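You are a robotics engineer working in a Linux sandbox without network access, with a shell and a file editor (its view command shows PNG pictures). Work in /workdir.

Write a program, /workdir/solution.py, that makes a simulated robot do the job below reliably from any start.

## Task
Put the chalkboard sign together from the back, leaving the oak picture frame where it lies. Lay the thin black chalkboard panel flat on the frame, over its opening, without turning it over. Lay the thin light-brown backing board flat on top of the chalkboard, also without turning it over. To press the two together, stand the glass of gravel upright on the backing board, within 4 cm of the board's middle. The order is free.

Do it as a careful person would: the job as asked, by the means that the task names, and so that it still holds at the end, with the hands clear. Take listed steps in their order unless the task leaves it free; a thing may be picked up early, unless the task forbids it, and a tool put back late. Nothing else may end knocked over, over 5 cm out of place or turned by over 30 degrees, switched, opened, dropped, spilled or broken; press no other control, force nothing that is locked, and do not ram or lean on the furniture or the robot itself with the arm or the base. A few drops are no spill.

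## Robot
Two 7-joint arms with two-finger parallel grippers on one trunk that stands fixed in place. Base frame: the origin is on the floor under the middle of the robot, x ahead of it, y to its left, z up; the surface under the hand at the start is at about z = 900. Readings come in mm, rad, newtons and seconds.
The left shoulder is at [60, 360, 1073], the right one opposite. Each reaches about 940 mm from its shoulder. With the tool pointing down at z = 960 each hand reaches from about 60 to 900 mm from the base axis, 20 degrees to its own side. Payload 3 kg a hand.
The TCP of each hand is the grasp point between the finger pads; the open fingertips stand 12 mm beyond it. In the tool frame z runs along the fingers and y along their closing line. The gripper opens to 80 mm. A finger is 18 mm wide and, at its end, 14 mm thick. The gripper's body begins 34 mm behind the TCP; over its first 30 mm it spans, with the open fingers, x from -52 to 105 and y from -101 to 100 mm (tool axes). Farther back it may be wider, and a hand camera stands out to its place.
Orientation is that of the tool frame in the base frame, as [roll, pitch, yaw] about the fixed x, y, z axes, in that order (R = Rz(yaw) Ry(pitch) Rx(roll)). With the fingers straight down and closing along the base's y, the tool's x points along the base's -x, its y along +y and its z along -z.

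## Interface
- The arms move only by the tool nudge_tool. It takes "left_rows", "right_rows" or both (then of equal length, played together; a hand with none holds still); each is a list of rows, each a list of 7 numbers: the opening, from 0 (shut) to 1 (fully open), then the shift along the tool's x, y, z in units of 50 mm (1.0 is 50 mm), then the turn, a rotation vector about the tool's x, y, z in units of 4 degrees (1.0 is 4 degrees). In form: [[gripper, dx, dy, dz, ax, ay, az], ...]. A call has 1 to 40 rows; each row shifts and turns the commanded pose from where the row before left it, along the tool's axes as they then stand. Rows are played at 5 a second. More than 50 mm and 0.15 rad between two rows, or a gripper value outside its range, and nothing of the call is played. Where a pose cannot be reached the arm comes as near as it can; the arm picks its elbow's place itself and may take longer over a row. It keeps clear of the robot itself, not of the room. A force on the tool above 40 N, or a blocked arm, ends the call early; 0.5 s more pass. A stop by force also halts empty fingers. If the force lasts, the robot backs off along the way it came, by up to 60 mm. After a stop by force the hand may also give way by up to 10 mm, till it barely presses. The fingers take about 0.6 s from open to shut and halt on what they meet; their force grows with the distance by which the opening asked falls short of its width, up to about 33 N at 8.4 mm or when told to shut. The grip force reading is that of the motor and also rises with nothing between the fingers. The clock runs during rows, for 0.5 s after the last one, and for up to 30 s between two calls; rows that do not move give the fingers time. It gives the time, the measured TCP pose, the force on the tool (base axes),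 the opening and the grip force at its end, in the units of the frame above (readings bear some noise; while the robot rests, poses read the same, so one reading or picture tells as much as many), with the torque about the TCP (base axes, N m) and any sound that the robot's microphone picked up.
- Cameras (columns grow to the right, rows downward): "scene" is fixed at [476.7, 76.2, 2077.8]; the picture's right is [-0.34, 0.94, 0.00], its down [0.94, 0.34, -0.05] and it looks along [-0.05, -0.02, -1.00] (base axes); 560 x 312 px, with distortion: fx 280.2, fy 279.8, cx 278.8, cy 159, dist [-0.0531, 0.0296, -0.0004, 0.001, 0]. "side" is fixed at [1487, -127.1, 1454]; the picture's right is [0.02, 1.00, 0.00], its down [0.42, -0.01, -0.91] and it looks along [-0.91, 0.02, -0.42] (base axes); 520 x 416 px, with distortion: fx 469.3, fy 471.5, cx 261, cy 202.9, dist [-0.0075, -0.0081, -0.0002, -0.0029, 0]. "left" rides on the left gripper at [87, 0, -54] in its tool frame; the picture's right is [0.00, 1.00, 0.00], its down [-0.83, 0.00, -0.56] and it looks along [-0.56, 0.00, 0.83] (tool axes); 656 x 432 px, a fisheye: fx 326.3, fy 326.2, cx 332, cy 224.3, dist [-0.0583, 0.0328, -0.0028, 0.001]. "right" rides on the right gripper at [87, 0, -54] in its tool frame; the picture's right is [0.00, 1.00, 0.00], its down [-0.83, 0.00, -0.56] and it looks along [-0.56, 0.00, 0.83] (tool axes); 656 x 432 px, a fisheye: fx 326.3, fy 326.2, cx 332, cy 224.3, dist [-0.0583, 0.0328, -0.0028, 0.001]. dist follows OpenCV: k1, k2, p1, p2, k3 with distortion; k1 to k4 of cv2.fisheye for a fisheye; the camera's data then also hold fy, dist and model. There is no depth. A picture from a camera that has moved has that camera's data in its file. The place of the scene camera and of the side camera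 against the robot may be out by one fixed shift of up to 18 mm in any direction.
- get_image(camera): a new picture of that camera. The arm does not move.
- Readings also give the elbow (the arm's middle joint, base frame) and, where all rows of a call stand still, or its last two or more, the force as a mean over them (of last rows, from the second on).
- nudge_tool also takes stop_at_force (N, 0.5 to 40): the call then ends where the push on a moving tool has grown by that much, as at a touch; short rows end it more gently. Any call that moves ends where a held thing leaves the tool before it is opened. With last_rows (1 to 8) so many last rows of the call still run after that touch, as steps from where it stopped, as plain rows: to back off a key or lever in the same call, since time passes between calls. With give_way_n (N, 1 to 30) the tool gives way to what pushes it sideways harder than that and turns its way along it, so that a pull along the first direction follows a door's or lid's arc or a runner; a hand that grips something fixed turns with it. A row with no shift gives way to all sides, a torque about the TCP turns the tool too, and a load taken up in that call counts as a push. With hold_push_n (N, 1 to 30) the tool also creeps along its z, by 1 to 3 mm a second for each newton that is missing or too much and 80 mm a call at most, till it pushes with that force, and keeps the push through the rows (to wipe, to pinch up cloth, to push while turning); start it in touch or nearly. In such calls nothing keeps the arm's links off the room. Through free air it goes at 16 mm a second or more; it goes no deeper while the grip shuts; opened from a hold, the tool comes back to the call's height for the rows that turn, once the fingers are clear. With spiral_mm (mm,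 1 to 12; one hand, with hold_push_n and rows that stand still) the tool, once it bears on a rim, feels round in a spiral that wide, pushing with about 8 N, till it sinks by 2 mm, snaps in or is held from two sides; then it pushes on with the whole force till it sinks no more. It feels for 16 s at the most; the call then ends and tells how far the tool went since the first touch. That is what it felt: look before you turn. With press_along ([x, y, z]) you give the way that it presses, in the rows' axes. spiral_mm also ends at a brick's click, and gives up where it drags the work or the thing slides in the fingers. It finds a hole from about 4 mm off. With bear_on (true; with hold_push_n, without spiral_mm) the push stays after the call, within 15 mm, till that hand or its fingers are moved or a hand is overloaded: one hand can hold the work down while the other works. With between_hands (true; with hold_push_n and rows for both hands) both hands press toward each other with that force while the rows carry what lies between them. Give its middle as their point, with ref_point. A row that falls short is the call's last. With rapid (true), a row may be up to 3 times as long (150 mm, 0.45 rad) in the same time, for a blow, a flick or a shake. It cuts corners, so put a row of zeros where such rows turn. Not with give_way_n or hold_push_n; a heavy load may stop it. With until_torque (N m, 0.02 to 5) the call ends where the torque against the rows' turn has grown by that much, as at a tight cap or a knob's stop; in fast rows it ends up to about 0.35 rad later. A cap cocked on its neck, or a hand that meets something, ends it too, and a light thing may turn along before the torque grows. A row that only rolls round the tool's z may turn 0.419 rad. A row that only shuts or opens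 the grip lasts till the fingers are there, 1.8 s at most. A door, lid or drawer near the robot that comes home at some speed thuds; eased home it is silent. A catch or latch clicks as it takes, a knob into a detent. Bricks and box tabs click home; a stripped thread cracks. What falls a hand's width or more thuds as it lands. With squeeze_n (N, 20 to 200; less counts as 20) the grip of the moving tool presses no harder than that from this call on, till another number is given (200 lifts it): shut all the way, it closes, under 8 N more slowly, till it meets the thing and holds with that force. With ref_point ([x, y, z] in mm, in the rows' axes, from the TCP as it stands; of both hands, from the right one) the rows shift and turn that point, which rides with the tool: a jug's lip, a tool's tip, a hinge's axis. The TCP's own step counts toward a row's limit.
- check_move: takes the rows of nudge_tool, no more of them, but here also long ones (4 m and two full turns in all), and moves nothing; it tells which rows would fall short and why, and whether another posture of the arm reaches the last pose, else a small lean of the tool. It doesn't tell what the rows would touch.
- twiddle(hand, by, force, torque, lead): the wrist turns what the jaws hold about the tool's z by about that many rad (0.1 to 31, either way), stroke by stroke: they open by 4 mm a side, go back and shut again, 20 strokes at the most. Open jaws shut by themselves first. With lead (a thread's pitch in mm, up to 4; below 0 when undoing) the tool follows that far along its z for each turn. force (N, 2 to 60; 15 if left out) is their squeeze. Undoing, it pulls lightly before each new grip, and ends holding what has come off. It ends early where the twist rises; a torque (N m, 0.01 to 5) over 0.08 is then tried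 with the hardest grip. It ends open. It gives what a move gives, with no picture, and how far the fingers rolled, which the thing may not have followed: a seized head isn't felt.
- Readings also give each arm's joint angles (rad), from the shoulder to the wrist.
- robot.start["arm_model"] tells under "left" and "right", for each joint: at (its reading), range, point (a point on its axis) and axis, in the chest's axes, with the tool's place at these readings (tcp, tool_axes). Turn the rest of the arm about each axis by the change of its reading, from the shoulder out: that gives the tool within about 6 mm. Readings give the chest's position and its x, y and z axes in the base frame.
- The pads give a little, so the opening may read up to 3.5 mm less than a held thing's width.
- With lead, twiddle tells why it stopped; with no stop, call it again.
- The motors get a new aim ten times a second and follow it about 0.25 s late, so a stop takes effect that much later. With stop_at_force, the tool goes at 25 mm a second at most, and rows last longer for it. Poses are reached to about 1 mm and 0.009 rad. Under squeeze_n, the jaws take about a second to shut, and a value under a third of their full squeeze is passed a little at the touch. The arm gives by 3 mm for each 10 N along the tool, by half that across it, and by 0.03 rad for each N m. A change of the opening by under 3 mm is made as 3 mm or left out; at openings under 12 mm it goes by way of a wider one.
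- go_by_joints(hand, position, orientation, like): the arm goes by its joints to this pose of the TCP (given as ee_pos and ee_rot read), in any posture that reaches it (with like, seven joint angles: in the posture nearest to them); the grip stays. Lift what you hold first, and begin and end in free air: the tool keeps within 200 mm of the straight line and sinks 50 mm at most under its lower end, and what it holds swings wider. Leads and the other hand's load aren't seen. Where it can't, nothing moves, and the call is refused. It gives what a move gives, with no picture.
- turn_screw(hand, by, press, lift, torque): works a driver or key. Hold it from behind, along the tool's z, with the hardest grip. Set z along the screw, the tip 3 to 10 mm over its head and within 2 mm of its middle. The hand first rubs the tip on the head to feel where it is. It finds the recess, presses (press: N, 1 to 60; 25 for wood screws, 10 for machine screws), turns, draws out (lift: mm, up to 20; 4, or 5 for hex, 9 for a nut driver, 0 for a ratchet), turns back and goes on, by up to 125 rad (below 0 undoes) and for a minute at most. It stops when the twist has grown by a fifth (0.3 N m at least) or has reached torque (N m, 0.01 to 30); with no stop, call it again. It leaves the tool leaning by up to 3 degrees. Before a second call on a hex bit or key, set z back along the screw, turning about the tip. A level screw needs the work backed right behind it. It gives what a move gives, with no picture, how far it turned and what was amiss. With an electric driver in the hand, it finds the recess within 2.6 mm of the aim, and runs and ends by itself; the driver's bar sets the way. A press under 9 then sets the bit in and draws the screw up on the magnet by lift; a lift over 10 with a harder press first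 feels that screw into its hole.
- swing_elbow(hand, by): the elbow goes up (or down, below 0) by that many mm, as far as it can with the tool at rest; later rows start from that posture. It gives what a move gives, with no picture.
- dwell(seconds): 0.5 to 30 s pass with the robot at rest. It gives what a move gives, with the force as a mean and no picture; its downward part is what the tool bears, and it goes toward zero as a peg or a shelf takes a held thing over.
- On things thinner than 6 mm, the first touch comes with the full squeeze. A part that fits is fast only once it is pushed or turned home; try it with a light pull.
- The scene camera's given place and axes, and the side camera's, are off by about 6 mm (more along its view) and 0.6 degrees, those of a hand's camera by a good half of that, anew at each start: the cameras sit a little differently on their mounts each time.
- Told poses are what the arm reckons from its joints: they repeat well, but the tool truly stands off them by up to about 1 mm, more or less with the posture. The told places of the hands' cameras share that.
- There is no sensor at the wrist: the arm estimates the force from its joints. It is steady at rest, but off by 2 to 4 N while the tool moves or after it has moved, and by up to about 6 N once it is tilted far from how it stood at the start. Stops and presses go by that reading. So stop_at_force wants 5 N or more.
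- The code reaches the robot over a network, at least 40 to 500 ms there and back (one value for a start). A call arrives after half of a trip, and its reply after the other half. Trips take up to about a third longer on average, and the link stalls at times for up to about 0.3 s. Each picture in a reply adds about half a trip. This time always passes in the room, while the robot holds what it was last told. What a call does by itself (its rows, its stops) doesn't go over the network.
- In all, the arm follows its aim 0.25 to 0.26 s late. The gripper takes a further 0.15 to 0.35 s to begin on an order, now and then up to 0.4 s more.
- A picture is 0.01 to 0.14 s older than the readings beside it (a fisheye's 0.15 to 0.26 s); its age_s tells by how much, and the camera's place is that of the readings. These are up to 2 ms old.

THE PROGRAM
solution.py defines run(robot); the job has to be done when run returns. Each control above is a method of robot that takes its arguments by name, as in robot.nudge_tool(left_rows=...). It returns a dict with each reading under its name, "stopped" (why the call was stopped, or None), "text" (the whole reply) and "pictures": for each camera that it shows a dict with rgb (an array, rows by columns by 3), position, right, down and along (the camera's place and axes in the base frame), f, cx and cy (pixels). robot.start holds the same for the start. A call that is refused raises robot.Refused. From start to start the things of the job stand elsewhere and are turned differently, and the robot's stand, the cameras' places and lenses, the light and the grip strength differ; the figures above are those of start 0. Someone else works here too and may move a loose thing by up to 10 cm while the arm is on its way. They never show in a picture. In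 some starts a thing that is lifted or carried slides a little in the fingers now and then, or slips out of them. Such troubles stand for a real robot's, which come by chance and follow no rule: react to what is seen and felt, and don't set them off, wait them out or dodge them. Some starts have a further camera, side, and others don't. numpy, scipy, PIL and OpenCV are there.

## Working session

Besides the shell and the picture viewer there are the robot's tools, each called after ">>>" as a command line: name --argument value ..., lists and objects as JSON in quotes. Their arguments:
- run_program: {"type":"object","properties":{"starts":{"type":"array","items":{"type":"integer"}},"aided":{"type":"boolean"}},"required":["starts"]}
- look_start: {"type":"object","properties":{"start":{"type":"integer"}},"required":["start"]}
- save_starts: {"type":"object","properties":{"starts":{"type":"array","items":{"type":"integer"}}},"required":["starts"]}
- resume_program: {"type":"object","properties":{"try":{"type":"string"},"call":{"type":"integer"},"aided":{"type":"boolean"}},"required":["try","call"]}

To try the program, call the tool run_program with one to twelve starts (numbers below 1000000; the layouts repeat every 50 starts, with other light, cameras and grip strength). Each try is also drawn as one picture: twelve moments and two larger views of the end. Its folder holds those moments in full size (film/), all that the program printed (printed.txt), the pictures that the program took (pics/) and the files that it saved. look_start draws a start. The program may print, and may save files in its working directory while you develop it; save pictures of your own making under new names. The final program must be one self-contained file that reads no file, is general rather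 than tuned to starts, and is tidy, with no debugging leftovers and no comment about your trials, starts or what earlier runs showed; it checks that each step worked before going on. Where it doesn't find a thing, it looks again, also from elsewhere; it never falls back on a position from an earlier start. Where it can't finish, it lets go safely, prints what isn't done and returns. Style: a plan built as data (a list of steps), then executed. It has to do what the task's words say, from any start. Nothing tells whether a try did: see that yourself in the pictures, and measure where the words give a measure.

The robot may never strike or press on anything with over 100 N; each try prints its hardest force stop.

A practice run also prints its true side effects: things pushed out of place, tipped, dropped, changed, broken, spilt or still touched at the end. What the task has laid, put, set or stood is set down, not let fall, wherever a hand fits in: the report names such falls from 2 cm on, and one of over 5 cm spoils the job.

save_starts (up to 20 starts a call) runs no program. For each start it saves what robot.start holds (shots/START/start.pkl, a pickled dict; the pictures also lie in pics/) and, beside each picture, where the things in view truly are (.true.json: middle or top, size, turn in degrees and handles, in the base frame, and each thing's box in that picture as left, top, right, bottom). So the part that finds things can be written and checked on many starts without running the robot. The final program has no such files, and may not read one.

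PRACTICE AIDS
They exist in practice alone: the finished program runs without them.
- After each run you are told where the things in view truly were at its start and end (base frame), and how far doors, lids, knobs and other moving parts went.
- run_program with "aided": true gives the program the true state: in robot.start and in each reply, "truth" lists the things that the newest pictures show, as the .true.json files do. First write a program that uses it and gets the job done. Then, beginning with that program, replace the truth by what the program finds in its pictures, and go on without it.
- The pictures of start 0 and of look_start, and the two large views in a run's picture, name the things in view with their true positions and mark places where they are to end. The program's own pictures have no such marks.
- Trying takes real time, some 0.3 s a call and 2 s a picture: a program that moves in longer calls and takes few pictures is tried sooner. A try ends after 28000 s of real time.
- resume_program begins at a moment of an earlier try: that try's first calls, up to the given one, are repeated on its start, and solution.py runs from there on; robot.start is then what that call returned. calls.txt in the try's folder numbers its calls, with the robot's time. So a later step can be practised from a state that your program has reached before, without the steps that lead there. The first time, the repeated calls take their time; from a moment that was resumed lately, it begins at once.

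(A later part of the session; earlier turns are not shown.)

```bash
cd /workdir; ls; ls runs; wc -l src/*; cat build.sh; cat src/a_head.py
```

```text
__pycache__
build.sh
dev
mont.py
pics
runs
shots
solution.py
src
src_old
start0
summ.py
summ2.py
v
003_start0
004_start4
005_start4
006_start4
007_start4
008_start0
008_start1
008_start15
008_start16
008_start20
008_start21
008_start23
008_start26
008_start29
008_start5
008_start6
008_start8
009_start0
009_start16
009_start20
009_start23
009_start26
009_start29
009_start6
009_start8
010_start3
011_start3
012_start3
  151 src/a_head.py
  268 src/b_vision.py
  185 src/c_robot.py
  417 src/d_plan.py
  485 src/e_job.py
 1506 total
#!/bin/bash
# build.sh dev|final
cd /workdir
if [ "$1" = final ]; then cat src/a_head.py src/b_vision.py src/c_robot.py src/d_plan.py src/e_job.py | grep -v '^ *if DEBUG' > solution.py
else (cat src/a_head.py; echo 'DEBUG=[0]'; cat src/b_vision.py src/c_robot.py src/d_plan.py src/e_job.py dev/wrap.py) > solution.py; fi
python3 -m py_compile solution.py; python3 -m pyflakes solution.py 2>/dev/null | head
"""Puts a chalkboard sign together: chalkboard into the frame, backing board on it, glass on top.

Each panel is slid over the table's near edge with the fingertips, turned so that a level hand can
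take it by its faces, carried over, lowered far edge first and nudged home in the frame's rebate.
Lengths are in mm and angles in radians, in the robot's base frame.
"""
from dataclasses import dataclass, replace
from itertools import product

import cv2
import numpy as np
from scipy.ndimage import gaussian_filter1d, grey_erosion, map_coordinates, maximum_filter
from scipy.optimize import least_squares
from scipy.spatial import cKDTree
from scipy.spatial.distance import cdist
from scipy.spatial.transform import Rotation

TABLE_Z = 900.0
PANEL_HALF = (124.5, 167.0)
PANEL_THICK = 2.0
FRAME_HALF = (159.5, 202.0)
FRAME_SHOULDER_Z = 921.0        # top of the frame's outer wall
LEDGE_Z = 937.0                 # floor of the rebate that takes the panels
LEDGE_WIDTH = 7.0
FRAME_TOP_Z = 942.0
GLASS_RADIUS = 36.5
GLASS_HEIGHT = 100.0
GLUE_GUN_HEIGHT = 216.0
FINGERTIP = 12.0                # from the TCP to the fingertips
OPENING = 80.0

SIDE = {'left': 1, 'right': -1}
OTHER = {'left': 'right', 'right': 'left'}
UP = np.array([0.0, 0.0, 1.0])
rad = np.radians


class Setback(Exception):
    """A step did not work out; the text tells what was seen or felt."""


# ---------------------------------------------------------------- geometry

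def unit(vector):
    return np.asarray(vector, float) / np.linalg.norm(vector)


def turn(axis, angle):
    return Rotation.from_rotvec(unit(axis) * angle).as_matrix()


def heading(angle):
    return np.array([np.cos(angle), np.sin(angle), 0.0])


def bearing(vector):
    return float(np.arctan2(vector[1], vector[0]))


def wrap(angle, period=2 * np.pi):
    return (angle + period / 2) % period - period / 2


def at_height(point, z):
    return np.array([point[0], point[1], z], float)


def axes_from(z, y):
    z = unit(z)
    y = unit(y - z * np.dot(y, z))
    return np.column_stack([np.cross(y, z), y, z])


@dataclass
class Pose:
    p: np.ndarray
    R: np.ndarray

    def __matmul__(self, other):
        return Pose(self.p + self.R @ other.p, self.R @ other.R)

    def inverse(self):
        return Pose(-self.R.T @ self.p, self.R.T)

    def place(self, points):
        return self.p + np.asarray(points) @ self.R.T

    def shifted(self, shift):
        return Pose(self.p + shift, self.R)

    def backed(self, distance):
        return self.shifted(-distance * self.R[:, 2])

    def raised_to(self, z):
        return Pose(at_height(self.p, z), self.R)

    def turned(self, point, axis, angle):
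        R = turn(axis, angle)
        return Pose(point + R @ (self.p - point), R @ self.R)

    @property
    def yaw(self):
        return bearing(self.R[:, 0])


def flat(x, y, z, yaw):
    return Pose(np.array([x, y, z], float), turn(UP, yaw))


def steps_between(start, way, step, angle):
    """The way cut into poses at most `step` and `angle` apart."""
    poses = []
    for goal in way:
        spin = Rotation.from_matrix(start.R.T @ goal.R).as_rotvec()
        count = int(max(np.linalg.norm(goal.p - start.p) / step, np.linalg.norm(spin) / angle)) + 1
        shares = np.arange(1, count + 1) / count
        turns = Rotation.from_rotvec(np.outer(shares, spin)).as_matrix()
        poses += [Pose(start.p + s * (goal.p - start.p), start.R @ R) for s, R in zip(shares, turns)]
        start = goal
    return poses


def sides_of(pose, half):
    """Outward normal, direction, distance from the middle and half length of a rectangle's sides."""
    x, y = pose.R[:, 0], pose.R[:, 1]
    return [(x, y, half[0], half[1]), (y, -x, half[1], half[0]),
            (-x, -y, half[0], half[1]), (-y, x, half[1], half[0])]


@dataclass
class Block:
    """An upright box that reaches down to the floor; `top` is the middle of its top."""
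    top: Pose
    half: tuple
    margin: float = 0.0

    def distance(self, points):
        local = (points - self.top.p) @ self.top.R
        over = np.concatenate([np.abs(local[..., :2]) - self.half, local[..., 2:]], -1)
        return np.linalg.norm(over.clip(0), axis=-1) + over.max(-1).clip(None, 0) - self.margin


class Cloud:
    """A thing known only by points on it."""

    def __init__(self, points, margin):
        self.tree, self.margin = cKDTree(points), margin

    def distance(self, points):
        return self.tree.query(points, distance_upper_bound=150)[0].clip(0, 150) - self.margin
```

```bash
cd /workdir; cat src/b_vision.py
```

```text
# ---------------------------------------------------------------- seeing

# Colours are (log green, log red/green, log green/blue): middle and spread.
TABLE_COLOUR = np.array([4.65, 0.39, 0.38])
COLOURS = {
    'chalkboard': ((4.35, 0.13, 0.08), (0.75, 0.12, 0.10)),
    'backing board': ((4.90, 0.14, 0.22), (0.75, 0.11, 0.10)),
    'gravel': ((4.70, 0.06, 0.07), (1.10, 0.14, 0.14)),
}
EDGE_WEIGHTS = np.array([1.0, 2.0, 2.0])


def likeness(colour, name):
    middle, spread = COLOURS[name]
    return np.exp(-0.5 * (((colour - middle) / spread) ** 4).sum(-1))


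def saturation(colour):
    return colour[..., 1] + colour[..., 2]


def ramp(values, low, high):
    return np.clip((values - low) / (high - low), 0, 1)


def ground(x_range, y_range, z, step):
    x, y = np.meshgrid(np.arange(*x_range, step), np.arange(*y_range, step), indexing='ij')
    return np.stack([x, y, np.full(x.shape, z)], -1).astype(float)


class View:
    """A hand camera's picture that can be read at points of the room."""

    def __init__(self, picture, mount, cast):
        self.picture = picture
        axes = np.column_stack([picture[name] for name in ('right', 'down', 'along')])
        self.camera = Pose(np.array(picture['position'], float), axes) @ mount
        red, green, blue = np.log(cv2.GaussianBlur(picture['rgb'].astype('f4'), (0, 0), 0.6) + 6).transpose(2, 0, 1)
        self.colour = (np.dstack([green, red - green, green - blue]) - cast).astype('f4')
        self.dark_lines = cv2.GaussianBlur(green, (0, 0), 2) - green
        self.grain = cv2.GaussianBlur(np.abs(self.dark_lines), (0, 0), 1.5)

    def read(self, points, layer=None):
        """The layer (the colour if none is given) at these points, and which of them are in sight."""
        picture = self.picture
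        x, y, z = np.moveaxis(self.camera.inverse().place(points), -1, 0)
        radius = np.hypot(x, y) + 1e-9
        angle = np.arctan2(radius, z)
        scale = angle * np.polyval([*picture['dist'][::-1], 1], angle ** 2) / radius
        u, v = picture['f'] * x * scale + picture['cx'], picture['fy'] * y * scale + picture['cy']
        on_fingers = (y * scale > 0.235) & (np.abs(x * scale) > 0.27) | (y * scale > 0.55)
        seen = (angle < 1.0) & (u > 1) & (u < self.colour.shape[1] - 2) & (v > 1) & ~on_fingers
        values = cv2.remap(self.colour if layer is None else layer, u.astype('f4'), v.astype('f4'),
                           cv2.INTER_CUBIC, borderMode=cv2.BORDER_REPLICATE)
        return values, seen

    def colour_cast(self):
        """How far this camera's table colour is from the usual one."""
        colour, seen = self.read(ground((420, 900), (-600, 600), TABLE_Z, 10))
        wood = colour[seen & (saturation(colour) > 0.45)]
        return np.median(wood, 0) - TABLE_COLOUR if len(wood) > 100 else np.zeros(3)


@dataclass
class Sighting:
    pose: Pose
    view: View
    edge: np.ndarray        # the points of its outline that were seen


def match_rectangle(grid, evidence, half, bands):
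    """The pose where the evidence best fits bands (from, to, weight) round a rectangle's outline."""
    step = grid[1, 0, 0] - grid[0, 0, 0]
    reach = int((np.hypot(*half) + 40) / step)
    x, y = np.mgrid[-reach:reach + 1, -reach:reach + 1] * step
    best, found = -np.inf, None
    for yaw in rad(np.arange(-90, 90, 3)):
        cos, sin = np.cos(yaw), np.sin(yaw)
        outside = np.maximum(np.abs(x * cos + y * sin) - half[0], np.abs(y * cos - x * sin) - half[1])
        masks = [((outside > low) & (outside <= high), weight) for low, high, weight in bands]
        kernel = sum(mask * weight / mask.sum() for mask, weight in masks).astype('f4')
        score = cv2.filter2D(evidence.astype('f4'), -1, kernel, borderType=cv2.BORDER_CONSTANT)
        if score.max() > best:
            best, found = score.max(), flat(*grid[np.unravel_index(score.argmax(), score.shape)], yaw)
    return found


def fit_outline(view, pose, half, edge_strength, reach, drop=lambda normal, distance: 0):
    """Moves a rectangle within its plane onto the edges in the picture; None if they aren't there."""
    offsets = np.arange(-reach - 16, reach + 16.1, 0.5)
    strengths, slopes, feet, normals = [], [], [], []
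    for normal, direction, distance, length in sides_of(pose, half):
        along = np.linspace(12 - length, length - 12, 120)
        points = (pose.p - UP * drop(normal, distance) + along[:, None, None] * direction
                  + (distance + offsets)[:, None] * normal)
        colour, seen = view.read(points)
        colour, seen = colour.reshape(30, 4, -1, 3).mean(1), seen.reshape(30, 4, -1).all(1)
        strengths.append(edge_strength(colour) * seen)
        for place in along.reshape(30, 4).mean(1):
            slopes.append([*(normal @ pose.R)[:2], -place, 1])
            feet.append(pose.p + distance * normal + place * direction)
            normals.append(normal)
    strength, slopes = np.concatenate(strengths), np.array(slopes)
    rows = np.arange(len(slopes))

    def strength_at(shifts, source):
        return map_coordinates(source, np.broadcast_arrays(rows[:, None], (shifts - offsets[0]) * 2), order=1)

    votes = gaussian_filter1d(np.minimum(strength, 1), 3, axis=1)
    shifts, best, fit = np.arange(-reach, reach + 0.1), -1, None
    for yaw in np.linspace(-1, 1, 2 * reach + 1) * reach / 220:
        vote = strength_at(slopes[:, :2].sum(1)[:, None] * shifts + slopes[:, 2:3] * yaw, votes)
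        along_x, along_y = (np.abs(slopes[:, k]) @ vote for k in (0, 1))
        if along_x.max() + along_y.max() > best:
            best = along_x.max() + along_y.max()
            fit = np.array([shifts[along_x.argmax()], shifts[along_y.argmax()], yaw, 0])
    for window in (4, 3, 2):
        tried = (slopes @ fit)[:, None] + np.arange(-window, window + 0.01, 0.1)
        values = strength_at(tried, strength)
        peak = values.argmax(1)
        edge = tried[rows, peak]
        weight = np.minimum(values.max(1), 1) * (peak > 0) * (peak < values.shape[1] - 1)
        for _ in range(4):
            trust = weight / (1 + ((edge - slopes @ fit) / (0.4 * window)) ** 2)
            normal_matrix = slopes.T @ (slopes * trust[:, None]) + np.diag([0.01, 0.01, 100, 2])
            fit = np.linalg.solve(normal_matrix, slopes.T @ (trust * edge))
    good = (weight > 0.4) & (np.abs(edge - slopes @ fit) < 1.5)
    support = good.reshape(4, 30).mean(1)
    if DEBUG: DEBUG.append((support.round(2), fit.round(3)))
    if support.mean() < 0.33 or min(support[0::2].sum(), support[1::2].sum()) < 0.4:
        return None
    return Sighting(pose @ flat(fit[0], fit[1], 0, fit[2]), view, (feet + edge[:, None] * normals)[good])


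def fit_panel(view, name, guess, reach=12):
    def edge_strength(colour):
        change = np.linalg.norm(gaussian_filter1d(colour, 2, axis=1, order=1) * EDGE_WEIGHTS, axis=-1)
        inside = np.roll(likeness(colour, name), 9, axis=1) * np.roll(ramp(change, 0.022, 0.008), 12, axis=1)
        return change / 0.025 * gaussian_filter1d(inside, 3, axis=1)

    return fit_outline(view, guess, PANEL_HALF, edge_strength, reach)


def fit_frame(view, guess, reach=8):
    def edge_strength(colour):
        change = gaussian_filter1d(colour, 2.5, axis=1, order=1)
        wood = np.roll(ramp(saturation(colour), 0.65, 0.9), 8, axis=1)
        return (-saturation(change) + 0.3 * change[..., 0]).clip(0) / 0.022 * gaussian_filter1d(wood, 3, axis=1)

    def drop(normal, distance):
        wall_in_sight = (view.camera.p - guess.p) @ normal > distance
        return FRAME_SHOULDER_Z - TABLE_Z if wall_in_sight else 0

    return fit_outline(view, guess.raised_to(FRAME_SHOULDER_Z), np.array(FRAME_HALF) - 1.5, edge_strength, reach, drop)


def fit_opening(view, guess, reach=12):
    """The empty frame, measured finely by the rim of its opening: light ledge outside, dark wall inside."""
    def edge_strength(colour):
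        return gaussian_filter1d(colour[..., 0], 2, axis=1, order=1).clip(0) / 0.09

    return fit_outline(view, guess.raised_to(LEDGE_Z), np.subtract(PANEL_HALF, LEDGE_WIDTH), edge_strength, reach)


def find_panel(view, name, z, table_edge=None):
    grid = ground((160, 960), (-900, 900), z, 5)
    colour, seen = view.read(grid)
    seen &= grid[..., 0] > (table_edge or 0)
    plain = ramp(view.read(grid, view.grain)[0], 0.08, 0.04)
    evidence = (likeness(colour, name) * plain - 0.4) * seen
    return fit_panel(view, name, match_rectangle(grid, evidence, PANEL_HALF, [(-200, -5, 1), (3, 25, -1)]))


def find_frame(view):
    grid = ground((160, 960), (-600, 600), LEDGE_Z, 5)
    seen = view.read(grid)[1]
    evidence = (ramp(view.read(grid, view.grain)[0], 0.02, 0.12) - 0.2) * seen
    rebate = [(-44, -30, 1), (-30, -4, 0.3), (8, 30, -0.3), (-90, -56, -1)]
    return fit_frame(view, match_rectangle(grid, evidence, FRAME_HALF, rebate))


def find_table_edge(view, frame):
    """The x of the table's near edge, from where the wood begins beside the frame."""
    grid = ground((150, 560), (-900, 900), TABLE_Z, 2)
    colour, seen = view.read(grid)
    wood = cv2.erode(((saturation(colour) > 0.42) & seen).astype('u1'), np.ones((6, 1)), anchor=(0, 0))
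    first, columns = wood.argmax(0), np.arange(grid.shape[1])
    starts = grid[first, columns]
    beside = Block(frame, FRAME_HALF).distance(starts) > 45
    x = starts[(first > 4) & seen[first - 5, columns] & beside, 0]
    if len(x) < 60:
        return None
    return float(np.median(x[x < np.sort(x)[30] + 8]))


def ring_mean(values, step, inner, outer):
    reach = int(outer / step) + 1
    radius = np.hypot(*np.mgrid[-reach:reach + 1, -reach:reach + 1]) * step
    ring = ramp(radius, inner - step, inner) * ramp(radius, outer + step, outer)
    return cv2.filter2D(values.astype('f4'), -1, (ring / ring.sum()).astype('f4'), borderType=cv2.BORDER_CONSTANT)


def find_glass(view, foot_z):
    """The middle of the foot of an upright glass: a dark ring above a heap of grey stones."""
    def rim_score(grid, step):
        dark, seen = view.read(grid, view.dark_lines)
        return ring_mean(np.tanh(dark / 0.06) * seen, step, GLASS_RADIUS - 0.5, GLASS_RADIUS + 0.5)

    grid = ground((260, 1120), (-640, 640), foot_z + GLASS_HEIGHT, 2)
    heap = grid - UP * 60
    colour, seen = view.read(heap)
    stones = likeness(colour, 'gravel') * ramp(view.read(heap, view.grain)[0], 0.02, 0.045) * seen
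    score = rim_score(grid, 2) * (ring_mean(stones, 2, 0, 22) - ring_mean(stones, 2, 46, 60)).clip(0)
    x, y, z = grid[np.unravel_index(score.argmax(), score.shape)]
    if DEBUG: o = score.copy(); o[np.linalg.norm(grid - (x, y, z), axis=-1) < 30] = 0; DEBUG.append((score.max(), o.max()))
    if score.max() < 0.28:
        return None
    grid = ground((x - 45, x + 45), (y - 45, y + 45), z, 0.5)
    score = rim_score(grid, 0.5) * (np.linalg.norm(grid - (x, y, z), axis=-1) < 5)
    return at_height(grid[np.unravel_index(score.argmax(), score.shape)], foot_z)


def find_glue_gun(views):
    """Points that fill the purple glue gun, the one tall thing about, carved out from several views."""
    points = []
    for z in np.arange(TABLE_Z + GLUE_GUN_HEIGHT, TABLE_Z, -12):
        grid = ground((300, 1100), (-300, 700), z, 10)
        purple, bare = 0, False
        for view in views:
            colour, seen = view.read(grid)
            purple += seen & (colour[..., 2] < -0.13) & (colour[..., 1] > 0.06)
            bare |= seen & (colour[..., 1] > 0.2) & (colour[..., 2] > 0.18)
        points.append(grid[(purple >= 2) & ~bare])
    return np.vstack(points)


def find_clutter(view, edge, known):
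    """Points on the small things that lie about on the table, the known blocks left out."""
    grid = ground((edge + 25, edge + 420), (-880, 880), TABLE_Z + 10, 8)
    grain, seen = view.read(grid, view.grain)
    busy = seen & (grain > 0.07) & np.all([block.distance(grid) > 35 for block in known], 0)
    return grid[cv2.morphologyEx(busy.astype('u1'), cv2.MORPH_OPEN, np.ones((2, 2))) > 0]


def mount_error(sightings):
    """How the camera sits off its told place, from views of one panel; None if they disagree."""
    first = sightings[0].pose
    prior = np.array([3, 3, 3, rad(0.35), rad(0.35), rad(0.35), 1e3, 1e3, 1e3, 1])

    def mount(values):
        return Pose(values[:3], Rotation.from_rotvec(values[3:6]).as_matrix())

    def misses(values):
        panel, result = first @ flat(values[6], values[7], 0, values[8]), []
        for sighting in sightings:
            told = sighting.view.camera
            camera = told @ mount(values)
            rays = told.inverse().place(sighting.edge) @ camera.R.T
            height = camera.p[2] - first.p[2]
            local = panel.inverse().place(camera.p - rays * height / rays[:, 2:])
            result.append((np.abs(local[:, :2]) - PANEL_HALF).max(1) - values[9] * height / 500)
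        return np.concatenate(result)

    values = least_squares(lambda v: np.append(misses(v) / 1.2, v / prior), np.zeros(10), loss='soft_l1').x
    if DEBUG: DEBUG.append((np.abs(misses(values)).mean(), values))
    return mount(values) if np.abs(misses(values)).mean() < 0.8 and np.abs(values / prior).max() < 4 else None
```

```bash
cd /workdir; cat src/c_robot.py
```

```text
# ---------------------------------------------------------------- the robot

CAMERA_PLACE = np.array([87.0, 0.0, -54.0])
CAMERA_SIGHT = np.array([-0.41, 0.0, 0.91])        # middle of what the fingers leave in view
SHOULDER = np.array([60.0, 360.0, 1073.0])
ELBOW_Z = 1365.0                                   # with the elbow this high the wrist is at its freest
WRIST = 210.0                                      # behind the TCP

# Balls (x, y, z, radius) in the tool frame that fill the gripper's body, its camera and the wrist.
HAND_BALLS = np.array(
    [(x, y, z, 10) for x, y, z in product(np.linspace(-42, 42, 4), np.linspace(-91, 91, 7), (-44, -72, -100))]
    + [(x, y, z, 20) for x, y, z in product((60, 85), (-20, 20), (-54, -85))]
    + [(0, 0, z, 52) for z in (-120, -160, -205, -240)] + [(x, 0, -130, 35) for x in (-45, 45)])


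def mirrored(hand, x, y, z):
    return np.array([x, SIDE[hand] * y, z], float)


def pointing(azimuth, pitch):
    """Tool axes with the fingers closing level, `pitch` below the horizon, the camera underneath."""
    return axes_from(heading(azimuth) * np.cos(pitch) - UP * np.sin(pitch), heading(azimuth + np.pi / 2))


def level_hand(hand, point, direction):
    """The tool lying on its side, one finger above the other."""
    return Pose(np.asarray(point, float), axes_from(direction, -SIDE[hand] * UP))


def eye(place, target, yaw=0.0):
    """The tool's pose that puts its camera at a place, looking at a target."""
    R = axes_from(target - place, heading(yaw + np.pi / 2)) @ axes_from(CAMERA_SIGHT, np.array([0, 1, 0])).T
    return Pose(place - R @ CAMERA_PLACE, R)


class Arm:
    """Foresees the postures that an arm takes along a way."""

    def __init__(self, model, chest, side):
        self.side = side
        self.home = np.array(model['at'])
        self.low, self.high = np.array(model['range']).T
        self.points = np.array(model['point']) + chest
        self.axes = np.array([unit(axis) for axis in model['axis']])
        self.crosses = np.array([np.cross(np.eye(3), axis) for axis in self.axes])
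        self.tool = Pose(np.array(model['tcp']) + chest,
                         Rotation.from_matrix(np.array(model['tool_axes']).T).as_matrix())

    def forward(self, angles):
        """The tool's pose, and a point and the direction of each joint's axis."""
        change = (angles - self.home)[:, None, None]
        turns = np.eye(3) + np.sin(change) * self.crosses + (1 - np.cos(change)) * (self.crosses @ self.crosses)
        R, shift, points, axes = np.eye(3), np.zeros(3), np.empty((7, 3)), np.empty((7, 3))
        for j in range(7):
            points[j], axes[j] = R @ self.points[j] + shift, R @ self.axes[j]
            R = R @ turns[j]
            shift = points[j] - R @ self.points[j]
        return Pose(shift, R) @ self.tool, points, axes

    @staticmethod
    def jacobian(tool, points, axes):
        return np.hstack([np.cross(axes, tool.p - points) / 300, axes])

    def follow(self, angles, poses):
        """The posture at each pose in turn, or None if one is out of reach."""
        postures = []
        for goal in poses:
            for _ in range(12):
                tool, points, axes = self.forward(angles)
                error = np.append((goal.p - tool.p) / 300, Rotation.from_matrix(goal.R @ tool.R.T).as_rotvec())
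                if np.linalg.norm(error) < 0.003:
                    break
                jacobian = self.jacobian(tool, points, axes)
                angles = angles + jacobian @ np.linalg.solve(jacobian.T @ jacobian + 4e-4 * np.eye(6), error)
                angles = angles.clip(self.low + 0.06, self.high - 0.06)
            else:
                return None
            postures.append(angles)
        return postures

    def elbow_height(self, angles):
        return self.forward(angles)[1][3, 2]

    def with_elbow_raised(self, angles):
        """The posture after the elbow has swung up, the tool at rest."""
        tool = self.forward(angles)[0]
        while self.elbow_height(angles) < ELBOW_Z - 5:
            free = np.linalg.svd(self.jacobian(*self.forward(angles)))[0][:, -1] * 0.05
            swung = self.follow(max(angles + free, angles - free, key=self.elbow_height), [tool])
            if not swung or self.elbow_height(swung[0]) < self.elbow_height(angles) + 0.7:
                break
            angles = swung[0]
        return angles

    def posture_for(self, *way):
        """The posture at the end of a way from the arm's starting pose, or None."""
        postures = self.follow(self.home, steps_between(self.tool, way, 60, 0.3))
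        return postures and postures[-1]

    def balls(self, angles):
        """Balls (x, y, z, radius) that fill the arm from its shoulder, the first four, to the gripper's body."""
        tool, points, axes = self.forward(angles)
        wrist, back, inward = points[4], self.side * axes[4], -self.side * axes[5]
        links = ([(*(points[1] + offset * axes[1] - sink * UP), 60)
                  for offset, sink in ((-80, 0), (80, 0), (-35, 70), (35, 70))]
                 + [(*(points[1] + share * (points[2] - points[1])), 68) for share in (0.5, 0.85)]
                 + [(*(points[3] + offset * axes[3]), 66) for offset in (-50, 50)]
                 + [(*(wrist + offset * back), 60) for offset in (250, 320, 384)]
                 + [(*(wrist + offset * back + 75 * inward), 52) for offset in (0, 60, 120, 180)]
                 + [(*(wrist + offset * inward), 54) for offset in (-30, 20)])
        return np.vstack([links, np.column_stack([tool.place(HAND_BALLS[:, :3]), HAND_BALLS[:, 3]])])


class Rig:
    """The robot's controls in terms of poses."""

    def __init__(self, robot):
        self.robot = robot
        self.reply = robot.start
        chest = np.array(robot.start['chest position'])
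        self.arms = {hand: Arm(robot.start['arm_model'][hand], chest, side) for hand, side in SIDE.items()}
        self.opening = {hand: 1.0 for hand in SIDE}

    def pose(self, hand):
        return Pose(np.array(self.reply[hand + '_ee_pos'], float),
                    Rotation.from_euler('xyz', self.reply[hand + '_ee_rot']).as_matrix())

    def angles(self, hand):
        return np.array(self.reply[hand + '_joint angles'], float)

    def width(self, hand):
        return self.reply[hand + '_gripper_width']

    def picture(self, hand):
        self.reply = self.robot.dwell(seconds=0.5)
        return self.robot.get_image(camera=hand)['pictures'][hand]

    def rests(self, hand, count):
        return [[self.opening[hand]] + [0] * 6] * count

    def rows(self, hand, way, step, angle):
        poses = [self.pose(hand)] + steps_between(self.pose(hand), way, step, angle)
        moves = [before.inverse() @ after for before, after in zip(poses, poses[1:])]
        return [[self.opening[hand], *(move.p / 50), *(Rotation.from_matrix(move.R).as_rotvec() / rad(4))]
                for move in moves]

    def play(self, rows, **options):
        """Plays each hand's rows and tells why they were stopped, if they were."""
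        count = max(map(len, rows.values()))
        for first in range(0, count, 40):
            batch = {}
            for hand, own in rows.items():
                padded = own + self.rests(hand, count - len(own))
                batch[hand + '_rows'] = np.array(padded[first:first + 40], float).tolist()
            self.reply = self.robot.nudge_tool(**batch, **options)
            if self.reply['stopped']:
                return self.reply['stopped']
        return None

    def move(self, hand, way, step=40, angle=0.11, **options):
        """Moves along the way, which has to be free."""
        self.move_all({hand: way}, step, angle, **options)

    def move_all(self, ways, step=40, angle=0.11, **options):
        stopped = self.play({hand: self.rows(hand, way, step, angle) for hand, way in ways.items()}, **options)
        if stopped:
            raise Setback(f'a move was stopped: {stopped}')
        for hand, way in ways.items():
            if np.linalg.norm(self.pose(hand).p - way[-1].p) > 12:
                raise Setback(f'the {hand} hand fell short of its aim')

    def feel(self, hand, goal, step=3, force=5):
        """Creeps toward the goal and tells whether something was touched on the way."""
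        return bool(self.play({hand: self.rows(hand, [goal], step, 0.05)}, stop_at_force=force))

    def set_fingers(self, hand, opening, rows=1, **options):
        shares = np.linspace(self.opening[hand], opening, rows + 1)[1:]
        self.opening[hand] = opening
        self.play({hand: [[share] + [0] * 6 for share in [*shares, opening, opening, opening]]}, **options)

    def raise_elbow(self, hand):
        missing = ELBOW_Z - self.reply[hand + '_elbow'][2]
        if missing > 10:
            self.reply = self.robot.swing_elbow(hand=hand, by=missing)
```

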